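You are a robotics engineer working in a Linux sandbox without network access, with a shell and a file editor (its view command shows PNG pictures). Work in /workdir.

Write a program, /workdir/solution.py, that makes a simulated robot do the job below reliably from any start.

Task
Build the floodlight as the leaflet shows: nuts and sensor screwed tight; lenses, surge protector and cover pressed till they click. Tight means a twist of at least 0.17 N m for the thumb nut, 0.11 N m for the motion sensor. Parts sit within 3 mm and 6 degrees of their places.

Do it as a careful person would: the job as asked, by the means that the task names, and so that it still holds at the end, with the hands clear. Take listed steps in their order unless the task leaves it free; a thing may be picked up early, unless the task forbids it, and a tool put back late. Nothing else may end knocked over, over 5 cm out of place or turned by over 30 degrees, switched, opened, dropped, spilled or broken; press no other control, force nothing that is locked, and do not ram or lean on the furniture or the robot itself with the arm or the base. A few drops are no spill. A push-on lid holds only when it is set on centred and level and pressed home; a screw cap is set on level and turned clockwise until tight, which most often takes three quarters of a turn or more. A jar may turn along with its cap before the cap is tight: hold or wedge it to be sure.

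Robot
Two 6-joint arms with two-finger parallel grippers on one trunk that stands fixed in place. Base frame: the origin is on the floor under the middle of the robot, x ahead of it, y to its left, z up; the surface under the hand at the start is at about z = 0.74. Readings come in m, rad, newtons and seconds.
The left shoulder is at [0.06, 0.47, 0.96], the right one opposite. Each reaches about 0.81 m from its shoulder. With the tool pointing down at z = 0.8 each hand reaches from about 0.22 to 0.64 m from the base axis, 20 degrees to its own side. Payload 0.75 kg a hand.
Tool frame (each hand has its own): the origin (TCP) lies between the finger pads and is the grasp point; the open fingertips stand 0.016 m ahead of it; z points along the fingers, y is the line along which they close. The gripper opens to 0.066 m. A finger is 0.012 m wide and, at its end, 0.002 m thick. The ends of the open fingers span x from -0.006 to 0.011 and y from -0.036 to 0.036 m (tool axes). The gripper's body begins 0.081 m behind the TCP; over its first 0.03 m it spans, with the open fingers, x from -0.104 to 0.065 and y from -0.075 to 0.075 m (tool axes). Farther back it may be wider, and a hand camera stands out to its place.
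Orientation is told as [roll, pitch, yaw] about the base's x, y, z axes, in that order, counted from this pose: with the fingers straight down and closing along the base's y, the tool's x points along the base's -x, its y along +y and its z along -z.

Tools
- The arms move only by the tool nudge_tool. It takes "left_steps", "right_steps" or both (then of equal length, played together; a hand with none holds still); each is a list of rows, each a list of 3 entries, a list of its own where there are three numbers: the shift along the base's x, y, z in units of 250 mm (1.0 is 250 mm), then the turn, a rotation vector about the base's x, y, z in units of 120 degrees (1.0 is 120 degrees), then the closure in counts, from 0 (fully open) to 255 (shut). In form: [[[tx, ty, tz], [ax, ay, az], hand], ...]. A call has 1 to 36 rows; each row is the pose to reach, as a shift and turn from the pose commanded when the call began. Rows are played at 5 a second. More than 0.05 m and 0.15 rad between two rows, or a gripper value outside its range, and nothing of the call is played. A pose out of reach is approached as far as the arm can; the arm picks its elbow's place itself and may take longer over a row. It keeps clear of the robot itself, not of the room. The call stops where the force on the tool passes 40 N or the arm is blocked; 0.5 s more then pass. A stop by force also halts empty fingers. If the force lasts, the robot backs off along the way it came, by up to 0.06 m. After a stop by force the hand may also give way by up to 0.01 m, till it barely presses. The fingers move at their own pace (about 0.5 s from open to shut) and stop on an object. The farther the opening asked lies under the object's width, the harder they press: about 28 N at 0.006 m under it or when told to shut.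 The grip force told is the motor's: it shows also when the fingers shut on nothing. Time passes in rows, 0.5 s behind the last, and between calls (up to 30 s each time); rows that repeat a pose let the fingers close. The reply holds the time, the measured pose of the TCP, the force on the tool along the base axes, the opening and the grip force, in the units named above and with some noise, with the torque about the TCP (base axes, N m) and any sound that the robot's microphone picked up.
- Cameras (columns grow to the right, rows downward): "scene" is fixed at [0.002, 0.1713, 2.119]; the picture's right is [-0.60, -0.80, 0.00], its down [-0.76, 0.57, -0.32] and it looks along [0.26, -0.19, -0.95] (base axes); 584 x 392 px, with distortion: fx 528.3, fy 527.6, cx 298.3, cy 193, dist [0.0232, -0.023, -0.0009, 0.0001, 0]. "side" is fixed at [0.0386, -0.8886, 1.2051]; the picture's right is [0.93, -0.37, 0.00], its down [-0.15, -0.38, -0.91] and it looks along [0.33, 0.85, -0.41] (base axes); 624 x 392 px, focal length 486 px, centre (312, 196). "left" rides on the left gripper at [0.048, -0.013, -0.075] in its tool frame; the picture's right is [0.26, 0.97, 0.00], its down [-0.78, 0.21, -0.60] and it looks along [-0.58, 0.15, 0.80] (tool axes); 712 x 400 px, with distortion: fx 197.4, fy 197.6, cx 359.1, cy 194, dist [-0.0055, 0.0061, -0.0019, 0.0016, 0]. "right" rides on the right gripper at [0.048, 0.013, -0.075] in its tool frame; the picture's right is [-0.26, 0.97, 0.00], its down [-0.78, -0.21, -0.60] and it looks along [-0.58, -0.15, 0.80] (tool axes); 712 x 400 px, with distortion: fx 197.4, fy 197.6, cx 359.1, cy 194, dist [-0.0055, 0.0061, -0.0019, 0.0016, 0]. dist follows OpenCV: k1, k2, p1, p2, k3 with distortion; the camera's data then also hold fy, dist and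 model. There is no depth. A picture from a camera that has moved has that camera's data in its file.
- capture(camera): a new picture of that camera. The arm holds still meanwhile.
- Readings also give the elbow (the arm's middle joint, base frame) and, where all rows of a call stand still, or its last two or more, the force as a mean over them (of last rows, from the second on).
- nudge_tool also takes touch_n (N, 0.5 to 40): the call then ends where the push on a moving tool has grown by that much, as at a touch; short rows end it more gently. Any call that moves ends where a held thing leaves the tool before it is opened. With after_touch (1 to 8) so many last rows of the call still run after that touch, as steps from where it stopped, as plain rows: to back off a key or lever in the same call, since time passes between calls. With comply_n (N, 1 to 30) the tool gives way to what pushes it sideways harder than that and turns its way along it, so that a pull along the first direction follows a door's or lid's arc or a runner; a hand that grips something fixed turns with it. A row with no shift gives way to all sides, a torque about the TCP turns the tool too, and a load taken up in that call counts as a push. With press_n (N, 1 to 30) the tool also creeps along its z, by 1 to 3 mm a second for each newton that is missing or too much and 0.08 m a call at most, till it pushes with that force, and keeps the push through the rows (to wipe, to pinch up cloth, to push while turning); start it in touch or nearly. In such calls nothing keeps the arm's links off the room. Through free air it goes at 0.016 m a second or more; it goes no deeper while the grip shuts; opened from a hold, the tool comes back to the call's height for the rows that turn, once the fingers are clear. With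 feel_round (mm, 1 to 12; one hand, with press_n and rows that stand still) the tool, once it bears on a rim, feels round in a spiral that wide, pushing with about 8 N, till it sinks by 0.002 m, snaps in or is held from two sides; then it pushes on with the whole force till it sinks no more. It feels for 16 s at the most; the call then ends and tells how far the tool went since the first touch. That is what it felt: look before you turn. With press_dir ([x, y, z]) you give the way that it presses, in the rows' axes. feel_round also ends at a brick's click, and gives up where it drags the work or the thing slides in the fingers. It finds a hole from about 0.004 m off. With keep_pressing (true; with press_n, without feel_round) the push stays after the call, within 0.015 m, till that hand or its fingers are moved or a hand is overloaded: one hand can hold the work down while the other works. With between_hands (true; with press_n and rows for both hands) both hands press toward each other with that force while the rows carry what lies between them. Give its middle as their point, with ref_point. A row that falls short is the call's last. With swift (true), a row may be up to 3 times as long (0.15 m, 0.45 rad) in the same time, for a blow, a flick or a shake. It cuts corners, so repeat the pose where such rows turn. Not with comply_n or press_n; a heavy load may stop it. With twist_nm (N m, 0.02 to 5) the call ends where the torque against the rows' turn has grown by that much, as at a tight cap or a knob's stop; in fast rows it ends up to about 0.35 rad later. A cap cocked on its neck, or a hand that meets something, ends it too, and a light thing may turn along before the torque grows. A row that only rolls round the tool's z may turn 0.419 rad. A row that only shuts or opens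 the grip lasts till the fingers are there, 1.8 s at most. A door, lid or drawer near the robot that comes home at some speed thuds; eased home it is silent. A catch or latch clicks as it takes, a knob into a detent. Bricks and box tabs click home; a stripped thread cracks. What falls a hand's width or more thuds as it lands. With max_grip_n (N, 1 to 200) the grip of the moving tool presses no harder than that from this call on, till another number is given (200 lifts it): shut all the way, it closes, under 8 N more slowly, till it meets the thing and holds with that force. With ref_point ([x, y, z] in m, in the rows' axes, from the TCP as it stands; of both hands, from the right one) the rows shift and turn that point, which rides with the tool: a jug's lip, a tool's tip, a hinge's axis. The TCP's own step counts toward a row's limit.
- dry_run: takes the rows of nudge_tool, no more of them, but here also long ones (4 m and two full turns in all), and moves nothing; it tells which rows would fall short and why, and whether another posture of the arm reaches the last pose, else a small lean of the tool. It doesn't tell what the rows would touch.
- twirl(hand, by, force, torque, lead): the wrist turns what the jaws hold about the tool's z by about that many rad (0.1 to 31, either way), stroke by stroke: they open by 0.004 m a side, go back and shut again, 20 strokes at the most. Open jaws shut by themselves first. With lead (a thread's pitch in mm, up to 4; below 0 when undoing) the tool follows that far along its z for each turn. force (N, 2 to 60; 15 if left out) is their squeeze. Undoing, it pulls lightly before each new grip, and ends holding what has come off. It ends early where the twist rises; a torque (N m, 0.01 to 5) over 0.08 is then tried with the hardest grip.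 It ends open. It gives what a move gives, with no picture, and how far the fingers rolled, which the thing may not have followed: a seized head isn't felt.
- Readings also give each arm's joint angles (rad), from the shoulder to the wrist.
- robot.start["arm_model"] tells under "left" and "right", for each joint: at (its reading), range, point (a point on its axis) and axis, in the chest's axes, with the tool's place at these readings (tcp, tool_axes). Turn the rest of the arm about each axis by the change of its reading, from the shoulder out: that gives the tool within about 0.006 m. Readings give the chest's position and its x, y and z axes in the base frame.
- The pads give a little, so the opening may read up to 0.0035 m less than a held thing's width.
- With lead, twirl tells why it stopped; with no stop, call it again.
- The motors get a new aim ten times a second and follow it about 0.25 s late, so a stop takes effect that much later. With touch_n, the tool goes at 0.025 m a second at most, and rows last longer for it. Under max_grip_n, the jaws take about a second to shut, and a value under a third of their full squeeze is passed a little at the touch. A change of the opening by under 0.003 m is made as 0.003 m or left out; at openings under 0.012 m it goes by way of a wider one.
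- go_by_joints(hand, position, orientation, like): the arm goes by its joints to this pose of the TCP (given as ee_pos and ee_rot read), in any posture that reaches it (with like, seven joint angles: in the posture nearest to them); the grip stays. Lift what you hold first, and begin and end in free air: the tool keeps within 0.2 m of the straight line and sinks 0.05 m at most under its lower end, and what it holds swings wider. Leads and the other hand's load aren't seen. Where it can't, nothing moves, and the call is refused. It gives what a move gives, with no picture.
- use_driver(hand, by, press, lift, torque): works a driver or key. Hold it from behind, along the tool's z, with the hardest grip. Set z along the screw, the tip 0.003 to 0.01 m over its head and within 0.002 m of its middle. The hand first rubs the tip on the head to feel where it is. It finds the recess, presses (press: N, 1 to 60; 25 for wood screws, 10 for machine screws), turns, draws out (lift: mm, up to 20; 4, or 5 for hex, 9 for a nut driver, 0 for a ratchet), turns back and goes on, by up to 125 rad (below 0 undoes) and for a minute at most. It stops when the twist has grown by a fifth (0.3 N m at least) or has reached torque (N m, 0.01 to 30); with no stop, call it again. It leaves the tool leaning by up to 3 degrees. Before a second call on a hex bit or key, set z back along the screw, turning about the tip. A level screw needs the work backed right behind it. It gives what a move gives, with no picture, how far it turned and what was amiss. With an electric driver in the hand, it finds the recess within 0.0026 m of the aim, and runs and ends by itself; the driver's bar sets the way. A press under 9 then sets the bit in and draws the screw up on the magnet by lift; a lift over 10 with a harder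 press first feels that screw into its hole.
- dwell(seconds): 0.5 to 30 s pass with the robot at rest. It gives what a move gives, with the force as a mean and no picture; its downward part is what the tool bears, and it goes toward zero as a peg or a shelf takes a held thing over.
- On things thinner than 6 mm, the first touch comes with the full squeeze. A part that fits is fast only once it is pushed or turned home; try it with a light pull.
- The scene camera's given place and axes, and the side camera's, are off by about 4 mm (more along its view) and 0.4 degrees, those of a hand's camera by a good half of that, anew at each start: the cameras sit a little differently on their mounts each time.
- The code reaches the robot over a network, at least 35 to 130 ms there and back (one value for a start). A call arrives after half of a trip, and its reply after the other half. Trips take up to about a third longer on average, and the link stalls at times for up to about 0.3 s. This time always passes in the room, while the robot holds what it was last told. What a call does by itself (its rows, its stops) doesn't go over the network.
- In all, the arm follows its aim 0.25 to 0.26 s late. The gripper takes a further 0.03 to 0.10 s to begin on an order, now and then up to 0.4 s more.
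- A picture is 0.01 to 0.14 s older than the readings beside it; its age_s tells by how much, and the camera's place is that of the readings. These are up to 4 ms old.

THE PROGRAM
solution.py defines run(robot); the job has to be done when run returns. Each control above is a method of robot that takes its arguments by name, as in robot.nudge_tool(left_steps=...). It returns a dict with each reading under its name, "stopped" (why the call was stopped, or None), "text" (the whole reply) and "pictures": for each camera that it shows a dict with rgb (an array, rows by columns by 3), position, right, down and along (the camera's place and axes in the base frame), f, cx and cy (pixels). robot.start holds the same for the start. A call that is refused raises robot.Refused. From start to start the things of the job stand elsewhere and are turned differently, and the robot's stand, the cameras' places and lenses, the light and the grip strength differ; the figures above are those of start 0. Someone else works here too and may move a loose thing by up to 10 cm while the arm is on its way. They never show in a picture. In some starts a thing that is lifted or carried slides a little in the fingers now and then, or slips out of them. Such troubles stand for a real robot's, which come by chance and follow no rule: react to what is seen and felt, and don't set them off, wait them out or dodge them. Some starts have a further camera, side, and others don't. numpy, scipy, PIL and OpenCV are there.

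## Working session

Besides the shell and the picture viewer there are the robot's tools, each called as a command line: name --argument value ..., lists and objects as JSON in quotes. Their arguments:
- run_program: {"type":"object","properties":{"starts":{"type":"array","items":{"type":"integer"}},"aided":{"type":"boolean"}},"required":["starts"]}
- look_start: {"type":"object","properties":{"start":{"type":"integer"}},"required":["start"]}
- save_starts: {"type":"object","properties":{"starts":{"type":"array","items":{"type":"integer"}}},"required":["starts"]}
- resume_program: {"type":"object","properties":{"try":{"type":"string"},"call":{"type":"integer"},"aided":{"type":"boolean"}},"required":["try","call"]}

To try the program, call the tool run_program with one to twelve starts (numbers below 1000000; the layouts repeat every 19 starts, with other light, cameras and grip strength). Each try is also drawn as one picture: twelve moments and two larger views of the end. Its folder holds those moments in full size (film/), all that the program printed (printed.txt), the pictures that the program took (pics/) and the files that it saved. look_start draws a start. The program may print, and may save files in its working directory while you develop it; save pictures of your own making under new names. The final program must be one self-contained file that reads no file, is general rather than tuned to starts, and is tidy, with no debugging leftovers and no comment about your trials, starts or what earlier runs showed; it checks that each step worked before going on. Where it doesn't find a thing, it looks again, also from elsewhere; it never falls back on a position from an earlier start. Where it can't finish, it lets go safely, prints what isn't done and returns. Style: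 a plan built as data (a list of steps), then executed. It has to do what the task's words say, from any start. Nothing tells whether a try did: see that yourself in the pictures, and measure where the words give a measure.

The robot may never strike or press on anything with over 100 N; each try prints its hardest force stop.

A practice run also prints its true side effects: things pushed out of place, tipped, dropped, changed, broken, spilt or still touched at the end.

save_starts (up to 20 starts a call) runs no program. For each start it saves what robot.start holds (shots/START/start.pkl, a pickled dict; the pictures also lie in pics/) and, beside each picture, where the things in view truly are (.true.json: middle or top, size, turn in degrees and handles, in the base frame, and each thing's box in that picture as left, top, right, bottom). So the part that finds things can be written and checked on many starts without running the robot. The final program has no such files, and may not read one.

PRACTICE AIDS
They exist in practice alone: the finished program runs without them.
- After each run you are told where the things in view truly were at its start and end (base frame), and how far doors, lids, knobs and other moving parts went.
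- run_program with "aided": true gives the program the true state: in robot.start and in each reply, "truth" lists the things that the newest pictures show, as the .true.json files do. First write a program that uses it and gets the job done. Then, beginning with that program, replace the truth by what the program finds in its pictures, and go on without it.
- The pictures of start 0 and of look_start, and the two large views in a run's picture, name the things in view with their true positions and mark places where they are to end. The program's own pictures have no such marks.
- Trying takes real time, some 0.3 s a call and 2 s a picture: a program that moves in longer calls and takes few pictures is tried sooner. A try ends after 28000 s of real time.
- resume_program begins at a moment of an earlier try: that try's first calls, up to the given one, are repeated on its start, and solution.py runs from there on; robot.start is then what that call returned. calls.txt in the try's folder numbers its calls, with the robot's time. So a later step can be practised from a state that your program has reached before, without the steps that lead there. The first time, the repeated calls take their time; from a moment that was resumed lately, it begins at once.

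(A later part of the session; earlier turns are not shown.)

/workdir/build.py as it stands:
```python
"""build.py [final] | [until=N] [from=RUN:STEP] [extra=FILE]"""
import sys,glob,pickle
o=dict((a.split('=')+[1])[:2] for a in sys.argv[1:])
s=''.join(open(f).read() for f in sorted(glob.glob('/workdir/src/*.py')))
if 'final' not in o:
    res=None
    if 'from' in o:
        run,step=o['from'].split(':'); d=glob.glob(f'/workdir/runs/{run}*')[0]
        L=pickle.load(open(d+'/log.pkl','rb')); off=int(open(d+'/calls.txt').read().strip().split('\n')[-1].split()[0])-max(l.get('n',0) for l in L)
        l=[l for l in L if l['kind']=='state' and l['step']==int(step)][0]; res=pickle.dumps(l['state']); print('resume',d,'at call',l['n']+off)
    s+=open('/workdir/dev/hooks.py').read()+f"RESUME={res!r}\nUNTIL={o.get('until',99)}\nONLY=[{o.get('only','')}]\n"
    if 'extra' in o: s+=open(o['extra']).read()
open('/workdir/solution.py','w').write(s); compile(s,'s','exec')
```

```bash
cd /workdir && cat src/f_chart.py; cat dev/hooks.py
```

```text
# ------------------------------------------------------------------------------------------ search

CELL = 2.0


def grid_points(centre, half):
    """A level grid at about the height of the parts' tops."""
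    xs, ys = (middle + CELL * np.arange(-int(way / CELL), int(way / CELL) + 1) for middle, way in zip(centre, half))
    return np.stack(np.broadcast_arrays(xs[:, None], ys, TABLE + 16), -1)


def blurred(image, width):
    return cv2.GaussianBlur(image.astype(np.float32), (0, 0), width / CELL)


def warmth(rgb):
    return np.log(rgb[..., 0] / rgb[..., 2])


def marks(rgb):
    """How much greyer, brighter and yellower than the wood each colour is, from 0 to 1."""
    warmer = warmth(rgb) - warmth(WOOD)
    return np.clip(np.dstack([-5 * warmer - 0.6, rgb.mean(2) / 90 - 1.25, 4 * warmer - 0.6]), 0, 1).astype(np.float32)


class Chart:
    """A picture laid flat on the table and evened out by the colour of its wood."""

    def __init__(self, view, centre, half):
        self.view, self.centre, self.points = view, centre, grid_points(centre, half)
        pixels = view.project(self.points)
        rgb = sample(view.rgb, pixels) + 1
        tint = np.log(rgb[..., :2] / rgb[..., 1:])
        brown = view.shows(pixels) & (tint > 0.08).all(-1) & (tint < 0.5).all(-1)
        if brown.sum() < 100:
            raise Trouble("the table isn't seen")
        wood = blurred(brown & (np.abs(tint - np.median(tint[brown], 0)) < 0.1).all(-1), 3) > 0.8
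        weights = np.dstack([wood] * 3) + 1e-5
        self.rgb = rgb * WOOD * blurred(weights, 40) / blurred(rgb * weights, 40)
        self.rgb[~view.shows(pixels)] = WOOD
        self.blank(view.foreground)

    def render(self, scene, points):
        depth, colour = self.view.cast(scene, unit(points - self.view.pose[:3, 3]).reshape(-1, 3))
        return depth.reshape(points.shape[:2]), colour.reshape(points.shape)

    def blank(self, scene):
        """Paints out what is already known."""
        self.rgb[blurred(np.isfinite(self.render(scene, self.points)[0]), 3) > 0.1] = WOOD

    def blank_mat(self):
        self.rgb[blurred(self.rgb[..., 1] > 1.1 * self.rgb[..., ::2].max(2), 3) > 0.12] = WOOD

    def match(self, kind):
        """The score and the level pose with which a large thing suits the chart best; its holes count most."""
        found, picture, height = [], cv2.pyrDown(marks(self.rgb)), TABLE + kind.rest
        for yaw in np.linspace(0, 2 * np.pi / kind.turns, (24 + kind.size[1] // 5) // kind.turns, endpoint=False):
            frame = level(*self.centre, height, yaw)
            half = np.round((np.abs(frame[:2, :2]) @ kind.size[:2] / 2 + 14) / (2 * CELL)) * 2 * CELL
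            template = marks(self.render([(kind.looks[0], frame)], grid_points(self.centre, half)[::2, ::2])[1])
            nearness = blurred(template.max(2), 4)
            window = np.float32((nearness > 0.06) + 6 * (nearness > 0.45) * (template.max(2) == 0))
            template = blurred(template, 1)
            common = sum(cv2.filter2D(picture[..., n], -1, template[..., n]) for n in range(3))
            scores = 2 * common / (cv2.filter2D((picture ** 2).sum(2), -1, window) + (template ** 2).sum())
            x, y, _ = self.points[::2, ::2].reshape(-1, 3)[scores.argmax()]
            found.append((scores.max(), level(x, y, height, yaw)))
        return max(found, key=lambda match: match[0])

    def spots(self):
        """The places of all small things that stand out, each with its traits."""
        odd = marks(self.rgb).max(2)
        scores = blurred(odd, 7) - blurred(odd, 16)
        peaks = (scores == cv2.dilate(scores, np.ones((17, 17)))) & (scores > 0.27)
        return [(point, self.traits(point)) for point in self.points[peaks]]

    def traits(self, point):
        """A spot's middle against its rim, its coldest tint, its darkest shade, its width and its squareness."""
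        offsets = (self.points - point) @ (1, 1j, 0)
        rgb, offsets = self.rgb[np.abs(offsets) < 22], offsets[np.abs(offsets) < 22]
        light, radius = rgb.mean(1), np.abs(offsets)
        rim = np.median(light[(radius > 6) & (radius < 10)])
        bright = np.clip(2 * (light - WOOD.mean()) / max(rim - WOOD.mean(), 20) - 0.5, 1e-6, 1) * (radius < 18)
        offsets = offsets - np.average(offsets, weights=bright)
        return np.array([light[radius < 4.5].min() / rim, np.percentile(warmth(rgb[radius < 18]), 5),
                         np.percentile(light, 4), 2 * CELL * np.sqrt(bright.sum() / np.pi),
                         abs(bright @ offsets ** 4) / (bright @ np.abs(offsets) ** 4)])

    def parts(self, kinds, mistakes):
        """One thing for each of these kinds, as far as they show. Earlier mistakes count against their places."""
        things = []
        for kind in sorted((kind for kind in kinds if not kind.traits), key=lambda kind: -kind.size[1]):
            score, frame = self.match(kind)
            if sum(thing.kind is kind and apart(thing.pose, frame) < 20 for thing in mistakes) > 1:
                self.blank([(kind.looks[0], frame)])
                score, frame = self.match(kind)
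            if score > 0.72:
                things.append(Thing(kind, frame))
                self.blank([(kind.looks[0], frame)])
        small, spots = [kind for kind in kinds if kind.traits], self.spots()
        costs = np.array([[min(kind.mismatch(traits) + 2 * sum(
            thing.kind is kind and thing.distance(point) < 6 for thing in mistakes), 7)
            for point, traits in spots] for kind in small]).reshape(len(small), len(spots))
        return things + [Thing(small[row], level(*spots[column][0][:2], TABLE))
                         for row, column in zip(*linear_sum_assignment(costs)) if costs[row, column] < 7]

    def leaflet(self):
        """The pose of the leaflet's foot, with x pointing away from the robot."""
        bright = self.rgb.mean(2) > 150
        labels = cv2.connectedComponents(bright.astype(np.uint8))[1]
        sheet = bright & (labels == np.bincount(labels[bright], minlength=1).argmax())
        columns = np.flatnonzero(sheet.any(0))
        if len(columns) * CELL < 280:
            return None
        foot = self.points[sheet.argmax(0)[columns], columns]
        slope = np.median(foot[40:, 0] - foot[:-40, 0]) / (40 * CELL)
        offsets = foot[:, 0] - slope * foot[:, 1]
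        return level(*foot[np.abs(offsets - np.median(offsets)) < 5, :2].mean(0), TABLE, -np.arctan(slope))




# ---- DEV HOOKS
import pickle, traceback, time as _time
np.set_printoptions(suppress=True, linewidth=200, precision=2)
LOG=[]; TXT=[]; CUR={'calls':0,'truth':[],'clock':0}
def say(*a): TXT.append('%4d %6.1f '%(CUR['calls'],CUR['clock'])+' '.join(('%.2f'%x if isinstance(x,float) else str(x)) for x in a))
SIX=np.array([1,1,1,57.3,57.3,57.3])
class Spy:
    def __init__(s,robot): s.r=robot; s.start=robot.start; s.Refused=robot.Refused
    def __getattr__(s,name):
        def call(**kw):
            o=getattr(s.r,name)(**kw); CUR['calls']+=1; CUR['clock']=o.get('clock',CUR['clock']); CUR['truth']=o.get('truth',CUR['truth'])
            LOG.append(dict(kind='call',name=name,kw=kw,n=CUR['calls'],o=dict(o,pictures={k:dict(v) for k,v in o['pictures'].items()})))
            extra=[l for l in o['text'].split('\n') if not l.startswith(('clock','left_','right_','chest','left joints','right joints'))]
            if name!='capture':
                n=kw.get('hand') or ('left' if 'left_steps' in kw else 'right'); CUR['F']=np.array(o.get(n+'_mean force',o[n+'_contact_force'])); CUR['T']=o[n+'_torque']; CUR['grip']=o[n+'_grip_force']
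                if extra or o['stopped']: say('  TEXT',name,o['stopped'],extra)
            return o
        return call
def true_pose(t): return CUR.get('shift',np.eye(4))@level(t['centre'][0]*1000,t['centre'][1]*1000,t['foot_top_z'][0]*1000,(t['yaw']+90)*DEG)
def true_of(kind,near):
    c=[t for t in CUR['truth'] if t['name'].endswith(kind.name)]
    if not c: return None
    t=min(c,key=lambda t:apart(true_pose(t),near)); return np.r_[true_pose(t)[:3,3]-near[:3,3],t['tilt'],t['yaw']].round(1)
def wrap(cls,name,after=None,before=None):
    if not hasattr(cls,name): return
    f=getattr(cls,name)
    def g(self,*a,**k):
        if before: before(self,*a,**k)
        r=f(self,*a,**k)
        if after: after(self,r,*a,**k)
        return r
    setattr(cls,name,g)
KINDS_=[BOARD,PLATE,NUT,LENS,SURGE,DRIVER,COVER,SENSOR]
def _name(shape): return next(('%s/%d'%(k.name.split()[-1],i) for k in KINDS_ for i,v in enumerate(k.looks) if v is shape),'body')
def _fit(v,r,shape,frame,cov,scene=(),**k):
    j=CUR['job']
    say('  fit',_name(r.shape),float(r.score),(twist(inverse(frame)@r.pose)*SIX).round(1))
    LOG.append(dict(kind='fit',n=CUR['calls'],why=[f.name for f in traceback.extract_stack()[-7:]],shape=_name(r.shape),frame=frame,cov=cov,pose=r.pose,score=r.score,cam=v.pose,done=[ALL.index(s) for s in j.done],scene=[(_name(s),p) for s,p in scene],tool=j.arm and j.arm.tool,opening=j.arm and j.arm.opening,body=j.body and j.body.pose,mat=j.mat and j.mat.pose))
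ALL=list(PLAN)
wrap(View,'fit',lambda v,r,shape,*a,**k: _name(shape)=='body' and _fit(v,r,shape,*a,**k))
wrap(View,'fit_any',_fit)
def _play(a,r,commands,*x,**k): LOG.append(dict(kind='play',n=CUR['calls'],arm=a.name,cmd=commands,q=a.joints.copy(),tool=a.tool))
wrap(Arm,'play',_play)
def _mj(a,r,*g,**k): say('    mv',a.name[0],a.tool[:3,3].round(),'miss',(difference(a.tool,g[-1])*SIX).round(1),'e',((a.joints-a.command)*1000).round().astype(int))
wrap(Arm,'move',_mj)
def _steer(a,r,goal,point,*x,**k):
    j=CUR['job']; say('    st',k.get('force',''),(-r*[1,1,1,57]).round(1),'e',((a.joints-a.command)*1000).round().astype(int),'F',CUR['F'].round().astype(int),*(['z %.1f'%(j.part()[2,3]-TABLE),'true',true_of(j.held.kind,j.part())] if j.held else []))
wrap(Arm,'steer',_steer)
wrap(Arm,'open',lambda a,r,*x,**k: say('    open',x,a.opening,CUR['grip']))
wrap(Job,'calibrate',lambda j,r,a: say('CAL',a.name,a.errors[:6]/DEG,a.errors[6:9],a.mount[:3,:3]@a.errors[9:12],np.sqrt(np.diag(a.covariance))[6:12]))
wrap(Job,'find',lambda j,r,t,*a,**k: say('  found',r[:3,3].round(1),'true',true_of(t.kind,r)))
wrap(Job,'sight_part',lambda j,r,v,*a: say('  held',j.held.pose[:3,3].round(1),'part',(twist(inverse(j.body.pose)@j.part())*SIX).round(1),'true',true_of(j.held.kind,j.part())))
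wrap(Job,'pick',None,lambda j,t,a: say(' PICK',t.kind.name,t.pose[:3,3].round(),a.arm.name,'lean',a.lean/DEG,'yaw',heading(a.frame)/DEG+90,'cost',a.cost))
wrap(Job,'put_down',None,lambda j,f,*a: say(' PUT',f[:3,3]))
def _state(j): return dict(shift=CUR.get('shift',np.eye(4)),body=j.body.pose,mat=j.mat.pose,leaflet=j.leaflet and j.leaflet.pose,done=[PLAN.index(s) for s in j.done],arm=j.arm and j.arms.index(j.arm),arms=[{k:(v.copy() if hasattr(v,'copy') else v) for k,v in vars(a).items() if k not in('robot','sounds')} for a in j.arms])
def true_body():
    t=[t for t in CUR['truth'] if t['name']=='floodlight body']
    return t and (np.round(np.array(t[0]['centre'])*1000),t[0]['yaw'],t[0]['tilt'])
def _spin(a,r,angle):
    j=CUR['job']; say('    turn',float(angle),float(j.turned),'g',CUR['grip'],'w %.1f'%a.opening,'tq',float(r),'e',((a.joints-a.command)*1000).round().astype(int),'at',carry(inverse(j.seat)@a.tool,(0,0,16)).round(1),true_of(j.step.kind,j.seat))
wrap(Arm,'spin',_spin)
def _survey(j,r,kind):
    bad=[(t.kind.name,t.pose[:2,3].round()) for t in j.loose if CUR['truth'] and (true_of(t.kind,t.pose) is None or np.linalg.norm(true_of(t.kind,t.pose)[:2])>25)]
    say(' SURVEY',len(j.loose),'of',len(PLAN)-len(j.done),'BAD' if bad else '',bad,'body',(twist(j.body.pose)*SIX)[[0,1,5]].round(1),true_body())
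wrap(Job,'survey',_survey)
def _loc(j,r,c):
    if 'shift' not in CUR and j.body and true_body(): CUR['shift']=j.body.pose@inverse(level(*(true_body()[0][:2]-(0,9)),TABLE))
wrap(Job,'locate_body',_loc)
def _step0(j,s): say('STEP',PLAN.index(s),s.kind.name); LOG.append(dict(kind='state',n=CUR['calls'],step=PLAN.index(s),state=_state(j)))
wrap(Job,'carry_out',lambda j,r,s: say('DONE',s.kind.name,'true',true_of(s.kind,j.body.pose@level(*s.seat))),_step0)
wrap(Job,'__init__',None,lambda j,r: CUR.update(job=j))
wrap(Trouble,'__init__',None,lambda t,*a: say('TROUBLE',*a))
_run=run
def _resume(robot):
    S=pickle.loads(RESUME); init=Arm.__init__; saved=iter(S['arms'])
    Arm.__init__=lambda a,robot,name: vars(a).update(next(saved),robot=robot,sounds='')
    j=Job(robot); Arm.__init__=init
    j.arm=None if S['arm'] is None else j.arms[S['arm']]; j.body=Thing(BODY,S['body']); j.mat=Thing(MAT,S['mat']); j.leaflet=Thing(LEAFLET,S['leaflet']); j.done=[PLAN[i] for i in S['done']]
    j.assembly+=[b.moved(*s.seat) for s in j.done for b in s.kind.looks[0]]; CUR['shift']=S['shift']
    for s in PLAN[len(j.done):]:
        if not j.carry_out(s): break
    j.finish()
def run(robot):
    LOG.clear(); TXT.clear(); CUR.clear(); CUR.update(calls=0,truth=[],clock=0); del PLAN[UNTIL:]
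    if ONLY and len(PLAN)==13: PLAN[:]=[PLAN[i] for i in ONLY]
    LOG.append(dict(kind='start',o=dict(robot.start,pictures={k:dict(v) for k,v in robot.start['pictures'].items()})))
    try: (_resume if RESUME else _run)(Spy(robot))
    except Exception: say(traceback.format_exc()); print(traceback.format_exc()[-600:])
    finally:
        pickle.dump(LOG,open('log.pkl','wb')); open('log.txt','w').write('\n'.join(TXT)+'\n'); print('calls',CUR['calls'],'clock',CUR['clock'])
```

```bash
cd /workdir && cat src/g_job.py
```

```text
# --------------------------------------------------------------------------------------------- job

CARRY_HEIGHT = TABLE + 75
LEANS = np.array([0, 4, -4, 8, -8, 12, -12, 16, -16, 22, -22, 30, -30]) * DEG
STEEPEST_LEAN = {"screw": 9 * DEG, "press": 17 * DEG, "lay": 23 * DEG}
EASY_REACH = 570.0
RELAY_COST = 14
PROBES = [(0, 0), (0, 0), (1, 0), (0, 1), (-1, 0), (0, -1)]
ATTEMPTS = 8


def grasp(kind, lean):
    """The tool's pose in the frame of the part that it holds."""
    contact = level(0, 0, kind.tips + 4 + 5 * abs(lean), np.pi / 2) @ pose(turn=(0, lean, 0))
    return contact @ FINGERS_DOWN @ pose((0, 0, 4 - FINGER_REACH))


def hand_points(opening):
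    """Points on the outside of the fingers and on the gripper's body, in the tool's frame."""
    fingers = [(x, side * (opening / 2 + 3 + 0.37 * back), FINGER_REACH - back)
               for back in (0, 8, 16, 30, 50) for x in (-6 - back / 10, 2, 11 + back / 4) for side in (-1, 1)]
    housing = [(65, 18, -85), (57, 18, -81), (24, 75, -81), (-24, 75, -81), (26, 59, -55), (-26, 59, -55),
               (-60, 30, -95), (-104, 30, -100), (-104, 30, -140), (80, 40, -130), (24, 75, -110), (-24, 75, -110)]
    return np.array(fingers + [(x, side * y, z) for x, y, z in housing for side in (-1, 1)])


def platform_distance(points):
    """How far these points keep off the platform that the arms stand on."""
    return np.maximum(points[..., 0] - 178, points[..., 2] - 845).min(-1)


@dataclass
class Approach:
    """A way for a hand to be at a part."""
    cost: float
    arm: Arm
    lean: float
    frame: np.ndarray   # the part's pose, turned to suit the hand


def route(starts, ends):
    """The cost and the two approaches of the best grasp that takes a part from one pose to another."""
    return min(((start.cost + end.cost, start, end) for start, end in zip(starts, ends)), key=lambda way: way[0])


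class Job:
    """What is known of the table, and the skills that work on it."""

    def __init__(self, robot):
        self.robot = robot
        self.arms = [Arm(robot, "left"), Arm(robot, "right")]
        self.arm = None
        self.body = self.mat = self.leaflet = None
        self.loose = []         # the parts on the table
        self.mistakes = []      # the parts that weren't where they seemed to be
        self.done = []          # the steps that have worked
        self.assembly = list(BODY_SHAPE)
        self.held = None        # the part in the fingers, with its pose in the tool's frame
        self.origin = None      # where it was taken from
        self.step = None        # the step at hand
        self.approach = None    # how the hand is to be at its seat
        self.seat = None        # the seat's pose, turned to suit the hand
        self.placed = False     # whether the part is on its seat
        self.turned = 0.0       # how far it is screwed on

    def use(self, arm):
        """Only one arm is over the table at a time."""
        if self.arm not in (arm, None):
            self.park(self.arm)
        self.arm = arm

    def park(self, arm):
        side = np.sign(arm.pivots[1, 1])
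        arm.travel(level(300, 600 * side, TABLE + 270, 0.4 * side) @ FINGERS_DOWN, TABLE + 170)

    def charts(self):
        """The table as the fixed camera sees it and then, piece by piece, as the hands do."""
        self.use(None)
        yield Chart(View(self.robot.capture(camera="scene")["pictures"]["scene"]), (470, 0), (290, 600))
        for arm in self.arms:
            self.use(arm)
            side = np.sign(arm.pivots[1, 1])
            for x, y in ((280, 400), (500, 400), (500, 120), (280, 120)):
                arm.travel(level(x, y * side, TABLE + 190) @ pose(turn=(0, -0.4, 0)) @ FINGERS_DOWN, TABLE + 170)
                yield Chart(arm.look(), (x + 40, y * side), (170, 200))

    def survey(self, wanted):
        """Finds the body and the loose parts; goes on looking till the wanted kind is among them."""
        kinds, self.loose = [step.kind for step in PLAN if step not in self.done], []
        for chart in self.charts():
            foot = None if self.leaflet else chart.leaflet()
            self.leaflet = self.leaflet if foot is None else Thing(LEAFLET, foot)
            chart.blank([(LEAFLET_SHAPE, self.leaflet.pose)] if self.leaflet else [])
            if not (self.arm and self.body):
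                self.locate_body(chart)
            if self.body:
                chart.blank([(self.assembly, self.body.pose)] + [(t.kind.looks[0], t.pose) for t in self.loose])
                chart.blank_mat()
                for thing in chart.parts(kinds, self.mistakes):
                    kinds.remove(thing.kind)
                    self.loose.append(thing)
                if any(thing.kind is wanted for thing in self.loose):
                    return
        raise Trouble(f"no {wanted.name} is found")

    def locate_body(self, chart):
        """Finds the body at first, and again if it has been moved."""
        doubt = spread(4, 4, 0.1, 0.01, 0.01, 3)
        if self.body and chart.view.fit(self.assembly, self.body.pose, doubt / 4).score > 0.5:
            return
        kind = replace(BODY, looks=[self.assembly]) if self.body else MAT
        if self.body:
            chart.blank_mat()
        fit = chart.view.fit_any(kind.looks, chart.match(kind)[1], doubt)
        if fit.score > 0.45:
            self.body = Thing(BODY, level(*fit.pose[:2, 3], TABLE, heading(fit.pose)))
            self.mat = self.mat or Thing(MAT, self.body.pose)

    def sight_body(self, view, parts=(), extra=()):
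        """Fits the body, which these parts may hide."""
        doubt = self.arm.doubt(view, self.body.pose) + spread(1.5, 1.5, 1, 0.3, 0.3, 0.5)
        scene = [(MAT_SHAPE, self.mat.pose), *parts]
        return view.fit([*self.assembly, *extra], self.body.pose, doubt, scene)

    def calibrate(self, arm):
        """Looks at the body in several postures."""
        self.use(arm)
        side, seen = np.sign(arm.pivots[1, 1]), 0
        for x, y, z, yaw, lean in ((-70, 60, 150, -30, 0), (-20, 60, 95, -100, 0), (20, 50, 90, -165, 0),
                                   (-50, 70, 85, -50, -28), (-60, 20, 85, 25, 0)):
            goal = level(x, y * side, z, yaw * side * DEG) @ pose(turn=(0, lean * DEG, 0)) @ FINGERS_DOWN
            arm.move(pose(self.body.pose[:3, 3]) @ goal, rest=2)
            view = arm.look()
            fit = self.sight_body(view, extra=MAT_SHAPE)
            if fit.score > 0.55:
                arm.calibrate(view, fit, self.body.pose)
                seen += 1
        if seen < 3:
            raise Trouble(f"the {arm.name} hand doesn't see the body")

    def obstacles(self):
        built = [Thing(step.kind, self.body.pose @ level(*step.seat)) for step in self.done]
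        return [self.body, *built, *self.loose]

    def leaflet_distance(self, points):
        """How far these points keep off the leaflet, which leans back."""
        x, y, z = np.moveaxis(carry(inverse(self.leaflet.pose if self.leaflet else level(2000, 0, 0)), points), -1, 0)
        return np.maximum(0.45 * z - 0.89 * x, np.abs(y) - LEAFLET.size[1] / 2)

    def approaches(self, arm, thing, frame, gap):
        """For each lean, the best way for that arm to be at a part with its fingers that far off it."""
        kind, hand = thing.kind, hand_points(thing.kind.size[0] + 2 * gap)
        ways = [Approach(np.inf, arm, lean, frame) for lean in LEANS]
        upright = raised(level(*frame[:3, 3]) @ FINGERS_DOWN, 30)
        if np.linalg.norm(arm.stretch(upright)) > WRIST_REACH + 105:
            return ways
        upright = arm.within_reach(upright)
        as_read = arm.forward(arm.solve(upright))[0] @ inverse(upright)
        others = [other for other in self.obstacles() if other is not thing and other.distance(frame[None, :3, 3]) > 3]
        frames = [frame @ level(0, 0, 0, 2 * np.pi * n / kind.turns) for n in range(kind.turns)]
        for way in ways:
            tools = np.array(frames) @ grasp(kind, way.lean)
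            points = np.array([carry(tool, hand) for tool in tools])
            room = np.min([other.distance(points) for other in others] + [self.leaflet_distance(points) / 2 - 4], (0, 2))
            rolls = np.array([arm.roll(tool) for tool in tools])
            stretch = np.linalg.norm([arm.stretch(tool) for tool in tools], axis=1)
            costs = (abs(way.lean) / (5 * DEG) + rolls ** 2 + np.maximum(10 - room, 0) ** 2 / 5
                     + 2 * (stretch / WRIST_REACH) ** 6 + np.maximum(stretch - EASY_REACH, 0) / 3)
            costs[(stretch > WRIST_REACH + 5) | (np.abs(rolls) > ROLL_RANGE) | (platform_distance(points) < 4)
                  | (platform_distance(carry(as_read, points)) < 7)] = np.inf
            way.cost, way.frame = costs.min(), frames[costs.argmin()]
        return ways

    def ways(self, thing, frame, gap):
        return [way for arm in self.arms for way in self.approaches(arm, thing, frame, gap)]

    def free_spots(self, thing):
        """Clear places on the table between the arms, the best first."""
        kind = thing.kind
        outline = np.array(list(itertools.product((-0.5, 0, 0.5), np.linspace(-0.5, 0.5, 9), (0,)))) * kind.size
        yaws = (0,) if kind.turns == ROUND else np.arange(4) * np.pi / 2 / kind.turns
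        spots = [level(x, y, TABLE, yaw) for x in range(240, 420, 12) for y in range(-156, 157, 12) for yaw in yaws]
        points = np.array([carry(spot, outline) for spot in spots])
        room = np.min([other.distance(points) for other in self.obstacles() if other is not thing]
                      + [4 * self.mat.distance(points), points[..., 0] - 190], (0, 2))
        far = np.array([max(np.linalg.norm(spot[:2, 3] - arm.pivots[1, :2]) for arm in self.arms) for spot in spots])
        costs = np.maximum(far - 560, 0) + 4 * np.maximum(40 - room, 0) + np.maximum(275 - points[..., 0].mean(1), 0)
        chosen = []
        for index in np.argsort(costs + far / 10):
            spot = spots[index]
            if room[index] > 14 and len(chosen) < 10 and all(np.abs(twist(spot) - twist(other)) @ (1, 1, 0, 0, 0, 40) > 30
                                                             for other in chosen):
                chosen.append(spot)
        return chosen

    def find(self, thing, frame, reach, turn):
        """Looks for a part at about that pose."""
        kind, view = thing.kind, self.arm.look()
        doubt = spread(reach, reach, 1 + kind.rest * reach / 12, 0.3, 0.3, turn if kind.turns < ROUND else 0.01)
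        fit = view.fit_any(kind.looks, frame, doubt, [(MAT_SHAPE, self.mat.pose), (self.assembly, self.body.pose)])
        if fit.score < 0.55:
            self.mistakes.append(thing)
            raise Trouble(f"the {kind.name} isn't where it was seen")
        return level(*fit.pose[:3, 3], heading(fit.pose))

    def pick(self, thing, approach):
        arm, kind, hold = approach.arm, thing.kind, grasp(thing.kind, approach.lean)
        width, length, height = kind.size
        self.use(arm)
        arm.closure = 0
        arm.travel(raised(approach.frame @ hold @ pose((length / 8, 0, 0)), 50 + length / 4), CARRY_HEIGHT + 25)
        frame = self.find(thing, approach.frame, 9, 20 if kind.traits else 6)
        arm.closure = int(255 * max(0, 1 - (width + 13) / FULL_OPENING))
        arm.move(raised(frame @ hold, height - kind.tips + 9), step=25, rest=1)
        frame = self.find(thing, frame if kind.rest else raised(frame, thing.pose[2, 3] - frame[2, 3]), 1.5, 1)
        goal = raised(frame @ hold, max(0, TABLE - frame[2, 3] - kind.tips))
        arm.move(raised(goal, 4), step=7)
        arm.settle(goal, (0, 0, 12), 0.9, 2)
        arm.squeeze(FIRM_GRIP)
        self.loose = [other for other in self.loose if other is not thing]
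        x, _, z = carry(inverse(arm.tool), frame[:3, 3])
        self.held, self.origin = Thing(kind, pose((x, 0, z), inverse(hold)[:3, :3])), frame
        self.check_grip()

    def check_grip(self):
        if not -4 < self.arm.opening - self.held.kind.size[0] < 3:
            kind, self.held = self.held.kind, None
            raise Trouble(f"the {kind.name} isn't in the fingers")

    def sight_part(self, view):
        """Sees how the part sits in the fingers."""
        kind, tool = self.held.kind, self.arm.tool
        doubt = spread(0.4, 1.5, 1.0, *((2.5, 0.5, 0.5) if kind.turns < ROUND else (0.3, 0.3, 0.01)))
        fit = view.fit_any(kind.looks, tool @ self.held.pose, doubt, [(self.assembly, self.body.pose)])
        if fit.score < 0.5:
            raise Trouble(f"the {kind.name} isn't seen in the fingers")
        self.held.pose = inverse(tool) @ fit.pose

    def bring(self, frame):
        goal = frame @ inverse(self.held.pose)
        self.arm.travel(goal, CARRY_HEIGHT + goal[2, 3] - frame[2, 3])
        self.check_grip()

    def part(self):
        return self.arm.tool @ self.held.pose

    def holding(self, frame):
        """The tool's pose that has the part at that pose, and the part's place in the tool's frame."""
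        return frame @ inverse(self.held.pose), self.held.pose[:3, 3]

    def release(self):
        self.held = None
        self.arm.open(self.arm.opening + 8, rest=2)
        self.arm.move(raised(self.arm.tool, 45), step=12, rest=1)

    def put_down(self, frame):
        self.bring(raised(frame, 14))
        self.lower(raised(frame, -3))
        thing = Thing(self.held.kind, level(*self.part()[:2, 3], frame[2, 3], heading(frame)))
        self.arm.bear(0)
        self.release()
        return thing

    def fetch(self, step):
        """Takes up a part in a grasp that suits its seat, by way of the table if one grasp won't do."""
        self.survey(step.kind)
        thing = min((thing for thing in self.loose if thing.kind is step.kind), key=lambda thing: thing.pose[1, 3])
        for _ in range(3):
            starts, ends = self.ways(thing, thing.pose, 6), self.ways(thing, self.body.pose @ level(*step.seat), 3)
            for way in ends:
                way.cost += 100 * (abs(way.lean) > STEEPEST_LEAN[step.fastening])
            cost, start, end = route(starts, ends)
            last = True
            for spot in self.free_spots(thing) if cost > RELAY_COST else ():
                ways = self.ways(thing, spot, 6)
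                first_leg = route(starts, ways)
                total = RELAY_COST + first_leg[0] / 2 + route(ways, ends)[0]
                if total < cost:
                    cost, start, end, last = total, *first_leg[1:], False
            if cost > 100:
                break
            self.pick(thing, start)
            if last:
                self.approach, self.seat = end, end.frame
                return
            thing = self.put_down(end.frame)
        self.mistakes.append(thing)
        raise Trouble(f"no hand can take the {step.kind.name} to its seat")

    def sight_seat(self, view, part):
        """Sees where the seat is now, with the step's part at about that pose; the body may have slid."""
        fit = self.sight_body(view, [(self.step.kind.looks[0], part)])
        if fit.score < 0.5:
            raise Trouble("the body isn't seen")
        local = inverse(self.body.pose) @ self.seat
        self.seat = fit.pose @ level(*self.step.seat, np.round(heading(local) / (15 * DEG)) * 15 * DEG)
        self.body.pose = level(*fit.pose[:2, 3], TABLE, heading(fit.pose))

    def sight(self):
        view = self.arm.look()
        self.sight_seat(view, self.part())
        self.sight_part(view)

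    def lower(self, frame):
        """Lowers the part till it rests; gives the height that is left."""
        height, stalls = np.inf, 0
        while height > 0.3 and stalls < 2:
            miss = self.arm.steer(*self.holding(frame), gain=0, step=5, force=1 + 3 * stalls)
            stalls, height = (stalls + 1) * (height + miss[2] < 0.6), -miss[2]
            self.check_grip()
        return height

    def insert(self, step):
        depth = step.entry - step.seat[2]
        self.bring(raised(self.seat, depth + 24))
        self.sight()
        self.arm.move(self.holding(raised(self.seat, depth + 12))[0], step=6, rest=1)
        for x, y in PROBES:
            self.sight()
            aim = level(x, y, 0) @ self.seat
            self.arm.settle(*self.holding(raised(aim, depth + 6)), 0.6, 3.5)
            self.arm.steer(*self.holding(raised(aim, depth)), step=9, force=1)
            if self.lower(aim) < step.left:
                return
            self.arm.move(self.holding(raised(self.seat, depth + 11))[0], step=10, rest=1)
        raise Trouble(f"the {step.kind.name} doesn't go in")

    def lay(self, step):
        self.arm.bear(0)
        self.release()

    def push(self):
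        for force in (12, 18, 24):
            if self.arm.heard_click():
                break
            self.arm.bear(force)
        self.arm.bear(0)
        return self.arm.heard_click()

    def press(self, step):
        """Pushes the part home in the grip or, failing that, with the shut fingertips."""
        home = self.push()
        self.release()
        if not home:
            arm, tip = self.arm, (2, 0, FINGER_REACH)
            arm.squeeze(FIRM_GRIP)
            top = pose(carry(self.seat, (0, 0, step.kind.size[2])), arm.tool[:3, :3]) @ inverse(pose(tip))
            arm.move(raised(top, 10), step=10)
            arm.settle(raised(top, 6), tip, 1, 3.5)
            arm.steer(top, tip, force=3)
            home = self.push()
            self.release()
            arm.open(FULL_OPENING)
        if not home:
            raise Trouble(f"the {step.kind.name} hasn't clicked")

    def regrip(self, kind):
        """Lets go of a part on its thread, winds the wrist back and takes it again."""
        arm, hold = self.arm, raised(grasp(kind, 0), 2)

        def centre(aside):
            arm.settle(level(*self.seat[:3, 3], heading(arm.tool @ inverse(hold))) @ hold, (0, 0, 10), aside, 3)

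        arm.open(kind.size[0] + 16)
        centre(2.5)
        arm.spin(ROLL_RANGE - arm.roll(arm.tool))
        self.sight_seat(arm.look(), raised(self.seat, 3))
        centre(1.0)
        arm.bear(0)
        arm.open(0)
        self.check_grip()

    def screw(self, step):
        """Spins the part down in a light grip, then tightens it bit by bit in a firm one."""
        arm, torques, free = self.arm, [0.0], step.turns * 2 * np.pi - 1
        arm.bear(0)
        while np.mean(torques[-3:]) < step.amount + 0.09 and sum(t > step.amount for t in torques[-12:]) < 9:
            if self.turned > 2 * free:
                raise Trouble(f"the {step.kind.name} doesn't get tight")
            if arm.roll(arm.tool) < 0.1 - ROLL_RANGE:
                self.regrip(step.kind)
            loose = self.turned < free - 0.2
            arm.squeeze(LIGHT_GRIP if loose else FIRM_GRIP)
            angle = free - self.turned if loose else 0.06 if torques[-1] > 0.07 else 0.2
            angle = min(angle, arm.roll(arm.tool) + ROLL_RANGE)
            torque = arm.spin(-angle)
            torques.append(0 if loose else torque - 0.06)
            self.turned += angle
        arm.spin(0.03)
        self.release()

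    def inspect(self, step):
        """Looks at the part on its seat; gives its shape."""
        view = self.arm.look()
        self.sight_seat(view, self.seat)
        seat = self.seat @ level(0, 0, 0, heading(self.body.pose) - heading(self.seat))
        doubt = spread(1, 1, 2, 2, 2, 1) if step.kind.turns < ROUND else spread(1, 1, 2, 0.3, 0.3, 0.01)
        fit = view.fit_any(step.kind.looks, seat, doubt, [(self.assembly, self.body.pose)])
        miss = twist(inverse(seat) @ fit.pose)
        seated = fit.score > 0.45 and np.linalg.norm(miss[:3]) < 3 and np.linalg.norm(miss[3:]) < 5 * DEG
        if not seated and step.fastening != "press":
            raise Trouble(f"the {step.kind.name} doesn't sit right")
        return fit.shape

    def attempt(self, step):
        """Does a step, or what is left of it."""
        placed, self.placed = self.placed, False
        if placed:
            self.pick(Thing(step.kind, self.seat), replace(self.approach, frame=self.seat))
        else:
            self.fetch(step)
            self.arm.sounds, self.turned = "", 0.0
        if not placed or step.fastening == "lay":
            self.insert(step)
        self.placed = True
        getattr(self, step.fastening)(step)
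        self.assembly += [solid.moved(*step.seat) for solid in self.inspect(step)]
        self.done.append(step)

    def let_go(self):
        """Leaves the hand empty and clear."""
        if self.held and not self.placed:
            self.check_grip()
            self.put_down(self.origin)
        elif self.arm and self.arm.tool[2, 3] < CARRY_HEIGHT:
            self.release()

    def persist(self, action, *arguments):
        """Tries an action till it works; gives whether it has."""
        for attempt in range(ATTEMPTS):
            try:
                if attempt:
                    self.let_go()
                action(*arguments)
                return True
            except (Trouble, self.robot.Refused) as trouble:
                print(f"Trouble: {trouble}")
        return False

    def prepare(self):
        for arm in self.arms:
            arm.anchor()
            self.park(arm)
        self.survey(PLAN[0].kind)
        for arm in self.arms[::-1]:
            self.calibrate(arm)

    def carry_out(self, step):
        self.step, self.placed = step, False
        return self.persist(self.attempt, step)

    def finish(self):
        self.let_go()
        self.use(None)


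def run(robot):
    job = Job(robot)
    if job.persist(job.prepare):
        for step in PLAN:
            if not job.carry_out(step):
                break
    job.persist(job.finish)
    left = [step.kind.name for step in PLAN if step not in job.done]
    print("Not done: " + ", ".join(left) if left else "The floodlight is built.")
```

```bash
cd /workdir && ./lg 023_start1 "" | head -90
```

```text
 5 7.3 fit body 0.76 [1.3 -0.6 -0. 0. -0. -0.1]
 5 7.3 fit body 0.76 [1.3 -0.6 -0. 0. -0. -0.1]
 5 7.3 SURVEY 1 of 1 [] body [417.3 91.4 -0.1] []
 7 16.4 fit body 0.86 [0.1 7. 2.3 0.8 -0.5 3.1]
 9 20.3 fit body 0.92 [2. 1.5 -0. 0.2 -0.5 0.1]
 11 23.8 fit body 0.87 [0.4 0.4 -0.1 -0. -0.1 -0. ]
 13 28.7 fit body 0.90 [-0.8 0.2 0.5 0. -0. 0.1]
 15 32.3 fit body 0.97 [-0. -0.3 0. -0.1 0.1 -0. ]
 15 32.3 CAL right [-0.46 -0.07 0.02 0.2 1.44 2.65] [-2.41 3.38 -1.72] [-0.44 1.29 -0.69] [2.25 1.49 1.61 0.42 0.83 1.08]
 18 40.6 fit body 0.85 [-2.7 -6.9 2.7 0.3 -0.6 -4.2]
 20 44.5 fit body 0.92 [4.3 2.9 -0.9 -0.1 -0.1 -0.1]
 22 48.2 fit body 0.85 [-0.1 -0.6 -0. 0.2 0.4 0. ]
 24 53.1 fit body 0.90 [-1.5 -1.5 0.1 -0.1 0.2 -0.2]
 26 57.1 fit body 0.93 [0.9 0.5 -0.2 -0.1 0.1 0.1]
 26 57.1 CAL left [-1.03 -0.04 0.15 0.94 0.08 2.78] [-6.77 -0.35 -0.14] [-4.47 0.46 0.89] [1.74 1.75 1.33 0.41 0.67 0.73]
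 26 57.1 STEP 0 motion sensor
 28 61.5 fit body 0.58 [-0.1 0.1 -0. 0. 0. 0. ]
 28 61.5 SURVEY 1 of 1 [] body [417.3 91.4 -0.1] []
 28 61.5 PICK motion sensor [230. -78. 740.] left lean -8.00 yaw 210.00 cost 5.25
 30 68.8 fit sensor/0 0.93 [-4. 1.8 0.7 -0.1 -0. 0. ]
 30 68.8 found [230.5 -82.4 740.7] true [3.5 2.4 -0.7 0. 114. ]
 32 70.1 fit sensor/0 0.94 [0.2 -0.1 1.2 -0.1 -0. 0. ]
 32 70.1 found [230.5 -82.1 741.2] true [3.5 2.1 -1.2 0. 114. ]
 34 72.8 st [-0.9 0.1 3.5 -0.3] e [3 17 2 -1 6 -2] F [-2 7 3]
 35 73.8 st [-0.2 0.4 -1.2 0.1] e [3 2 11 -2 -3 -1] F [0 -1 4]
 36 75.2 open (0,) 30.30 33.20
 38 79.8 fit body 0.86 [1.1 1.4 0.6 0.1 -0. 0.2]
 38 79.8 fit sensor/0 0.93 [-0.6 -1.2 1.7 0. -0.1 -0. ]
 38 79.8 held [1.8 0.6 17.6] part [36.2 -72.5 64.3 -0.3 0.1 -135.2] true [2.3 -2.3 -1.3 1. -142. ]
 40 81.6 fit body 0.82 [-0.1 0.2 0.7 0.1 -0. 0. ]
 40 81.6 fit sensor/0 0.91 [-0. -0.1 0.2 0. 0. 0. ]
 40 81.6 held [1.9 0.7 17.3] part [36.2 -72.4 52.8 -0.4 0.4 -135.2] true [2.4 -2.6 -0.8 0. -142. ]
 41 83.2 st [-1.9 0.8 -3.9 0.1] e [2 14 -1 8 17 -2] F [-12 14 2] z 43.2 true [2.5 -2.8 -1.2 0. -142. ]
 42 84.4 st [1.6 0.1 -3.8 -0.1] e [2 39 3 0 3 -2] F [4 -6 -4] z 43.3 true [2. -3.1 -1.3 1. -142. ]
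 43 85.2 st [0.5 1.6 -4.3 0. ] e [2 38 10 -4 -3 0] F [16 -20 -5] z 42.8 true [2.1 -2.7 -1.8 1. -142. ]
 44 86.2 st [-0.8 1.7 -4.1 0.3] e [2 40 12 -5 -2 4] F [11 -14 -5] z 43.0 true [2.4 -2.8 -1. 0. -141. ]
 45 87.0 st [-1.6 0.8 -3.7 0.3] e [2 41 10 -1 1 8] F [7 -8 -6] z 43.4 true [2.2 -2.8 -1.4 0. -141. ]
 46 87.8 st [-1.1 0.4 -2.8 -0. ] e [2 39 10 0 1 5] F [6 -7 -5] z 44.3 true [2.7 -2.4 -1.3 0. -142. ]
 47 88.6 st [0.1 -1.1 -2.5 -0. ] e [3 27 11 1 -4 5] F [8 -9 -4] z 44.6 true [2.5 -2.9 -1.6 1. -142. ]
 48 89.9 st 1 [0. 0.3 -2.7 -0.1] e [2 7 9 0 -6 3] F [-10 12 2] z 38.4 true [2.6 -2.3 -1.4 1. -142. ]
 49 90.7 st 1 [0.1 0.2 5.5 -0. ] e [1 -1 4 4 8 2] F [2 -1 10] z 37.1 true [2.5 -2.3 -1.1 0. -142. ]
 50 91.6 st 1 [0.2 0.2 5.5 -0. ] e [1 -6 4 4 12 2] F [1 -2 14] z 37.1 true [2.4 -2.3 -1.1 0. -142. ]
 51 92.4 st 4 [0.2 0.2 5.4 0.1] e [1 -12 -1 2 10 5] F [-12 13 15] z 37.0 true [2.4 -3.2 -1. 0. -142. ]
 52 93.6 st 0 [-0.1 0.1 0.2 0. ] e [1 11 6 2 6 5] F [-9 9 2] z 37.2 true [2.5 -3.4 -1.2 0. -142. ]
 53 94.8 open (0,) 30.70 11.30
 54 97.0 turn -2.76 0.00 g 8.10 w 31.1 tq 0.07 e [2 15 9 2 3 7] at [0.7 0.1 3.5] [2.6 -3. 4.4 0. 57. ]
 55 98.2 open (48,) 48.10 0.10
 56 99.3 st [0.2 -0. -0.6 -0.4] e [2 37 3 0 7 -2] F [-2 2 -5] z 36.5 true [0.3 -1. -0.5 0. 57. ]
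 57 103.0 turn 5.42 2.76 g 0.00 w 48.1 tq -0.05 e [2 36 4 0 4 -5] at [-0.3 1.6 6.8] [2.6 -3. 4.4 0. 57. ]
 58 103.0 fit body 0.91 [-1.6 -0.3 0.6 -0.1 0.1 -0.1]
 59 104.2 st [2.5 -0.2 0.1 0.2] e [2 29 6 -5 -2 5] F [12 -14 -2] z 37.2 true [1.1 0.1 -1.2 0. 57. ]
 60 105.0 st [0.8 0.4 -0.1 0.2] e [2 26 9 -6 -3 7] F [1 -3 -2] z 37.0 true [2.9 -0.5 -1. 0. 57. ]
 61 105.8 st 0 [-0. 0. 0.1 -0. ] e [2 26 9 -6 -4 7] F [2 -2 -3] z 37.1 true [2.9 -0.5 -1.1 0. 57. ]
 62 108.1 open (0,) 31.40 8.70
 63 111.7 turn -5.41 2.76 g 7.70 w 31.1 tq 0.05 e [-1 24 11 1 -5 5] at [-0.9 0.9 6.8] [4.3 -1.8 2.3 0. 101. ]
 64 112.9 open (48,) 48.10 0.00
 65 116.5 turn 5.41 8.18 g 0.10 w 48.1 tq -0.02 e [0 25 12 1 3 -2] at [-0.8 -1.2 5.9] [4.3 -1.8 2.3 0. 101. ]
 66 116.5 fit body 0.92 [-0.1 0.3 0.6 -0. 0.1 -0. ]
 67 117.8 st [1.8 -1. 1.2 -0.1] e [0 25 8 0 -2 -3] F [11 -13 0] z 38.2 true [2.1 1.7 -4.2 0. 101. ]
 68 118.6 st [0.4 -0.4 0.6 0. ] e [1 25 9 -1 -2 -1] F [-2 2 -3] z 37.6 true [3.5 1. -3.6 0. 101. ]
 69 119.4 st 0 [-0. 0.1 0.1 0.1] e [0 25 8 1 0 0] F [-3 4 -3] z 37.7 true [3.6 0.9 -3.7 0. 101. ]
 70 121.8 open (0,) 31.40 8.30
 71 125.4 turn -5.41 8.18 g 7.80 w 31.1 tq 0.10 e [7 19 22 -1 -3 10] at [3.7 -1.5 6.8] [0.5 -4. 0.4 0. 147. ]
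 72 126.6 open (48,) 48.10 0.00
 73 130.2 turn 5.40 13.58 g 0.10 w 48.1 tq -0.03 e [2 18 22 -2 -12 -3] at [0.7 0.7 7.5] [0.5 -4. 1.4 0. 147. ]
 74 130.2 fit body 0.91 [-3.1 -0.9 0.5 -0.1 0.2 -1.2]
 75 131.5 st [1.2 1. 0.9 0.1] e [2 18 21 -1 -8 -2] F [-4 4 -1] z 37.8 true [3.4 -0.6 -4.8 0. 147. ]
 76 132.3 st [1.3 0.8 1. 0.1] e [2 17 22 -6 -10 0] F [1 -1 -1] z 38.0 true [3.3 -0.5 -5. 0. 147. ]
 77 133.1 st [0.4 0.1 1.2 0.2] e [2 18 20 -6 -8 2] F [1 -2 0] z 38.2 true [4.2 0.2 -5.2 0. 147. ]
 78 133.9 st 0 [0.5 -1.8 5.2 -0. ] e [2 18 4 -2 7 1] F [-12 14 1] z 43.4 true [3.7 2.1 -10.4 0. 147. ]
 79 136.1 open (0,) 31.10 8.30
 80 139.2 turn -4.26 13.58 g 8.00 w 31.1 tq 0.08 e [-3 16 15 -1 0 8] at [-1.8 1.1 10.2] [5. -2.3 -0.6 0. -102. ]
 81 140.4 open (0,) 30.30 31.50
 82 141.4 turn -0.20 17.85 g 31.10 w 30.3 tq 0.08 e [-3 17 15 0 -1 8] at [-1.7 1.3 10.2] [5. -2.3 -0.6 0. -113. ]
 83 142.4 turn -0.20 18.05 g 31.30 w 30.3 tq 0.14 e [-3 17 13 -1 0 14] at [-1.7 1.5 10.2] [5. -2.3 -0.6 0. -124. ]
 84 143.4 turn -0.06 18.25 g 31.50 w 30.3 tq 0.22 e [-3 18 12 0 1 21] at [-1.6 1.5 10.2] [5. -2.3 -0.6 0. -128. ]
 85 144.4 turn -0.06 18.31 g 31.10 w 30.3 tq 0.23 e [-3 17 14 0 -2 22] at [-1.6 1.6 10.2] [5. -2.3 -0.6 0. -131. ]
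 86 145.5 turn -0.06 18.37 g 30.80 w 30.3 tq 0.28 e [-3 17 14 1 -2 27] at [-1.6 1.7 10.2] [5. -2.3 -0.6 0. -134. ]
 87 146.5 turn -0.06 18.43 g 30.60 w 30.3 tq 0.26 e [-3 17 13 0 -1 25] at [-1.6 1.6 10.2] [5. -2.3 -0.6 0. -138. ]
 88 147.5 turn -0.06 18.49 g 31.10 w 30.3 tq 0.31 e [-3 18 13 1 -1 30] at [-1.6 1.6 10.2] [5. -2.3 -0.6 0. -141. ]
 89 148.5 turn 0.03 18.55 g 30.90 w 30.3 tq 0.01 e [-3 20 8 0 4 1] at [-1.6 1.6 10.3] [5. -2.3 -0.6 0. -141. ]
 90 149.7 open (38.3,) 38.50 0.00
 92 151.5 fit body 0.93 [1. -0.4 0.3 -0.1 0.1 -0. ]
 92 151.5 fit sensor/0 0.87 [-0.6 -0.6 -0.9 0. -0. -0. ]
 92 151.5 DONE motion sensor true [4.1 -1.9 0. 0. -141. ]
```

```bash
cd /workdir && python build.py
```

```text
(no output)
```

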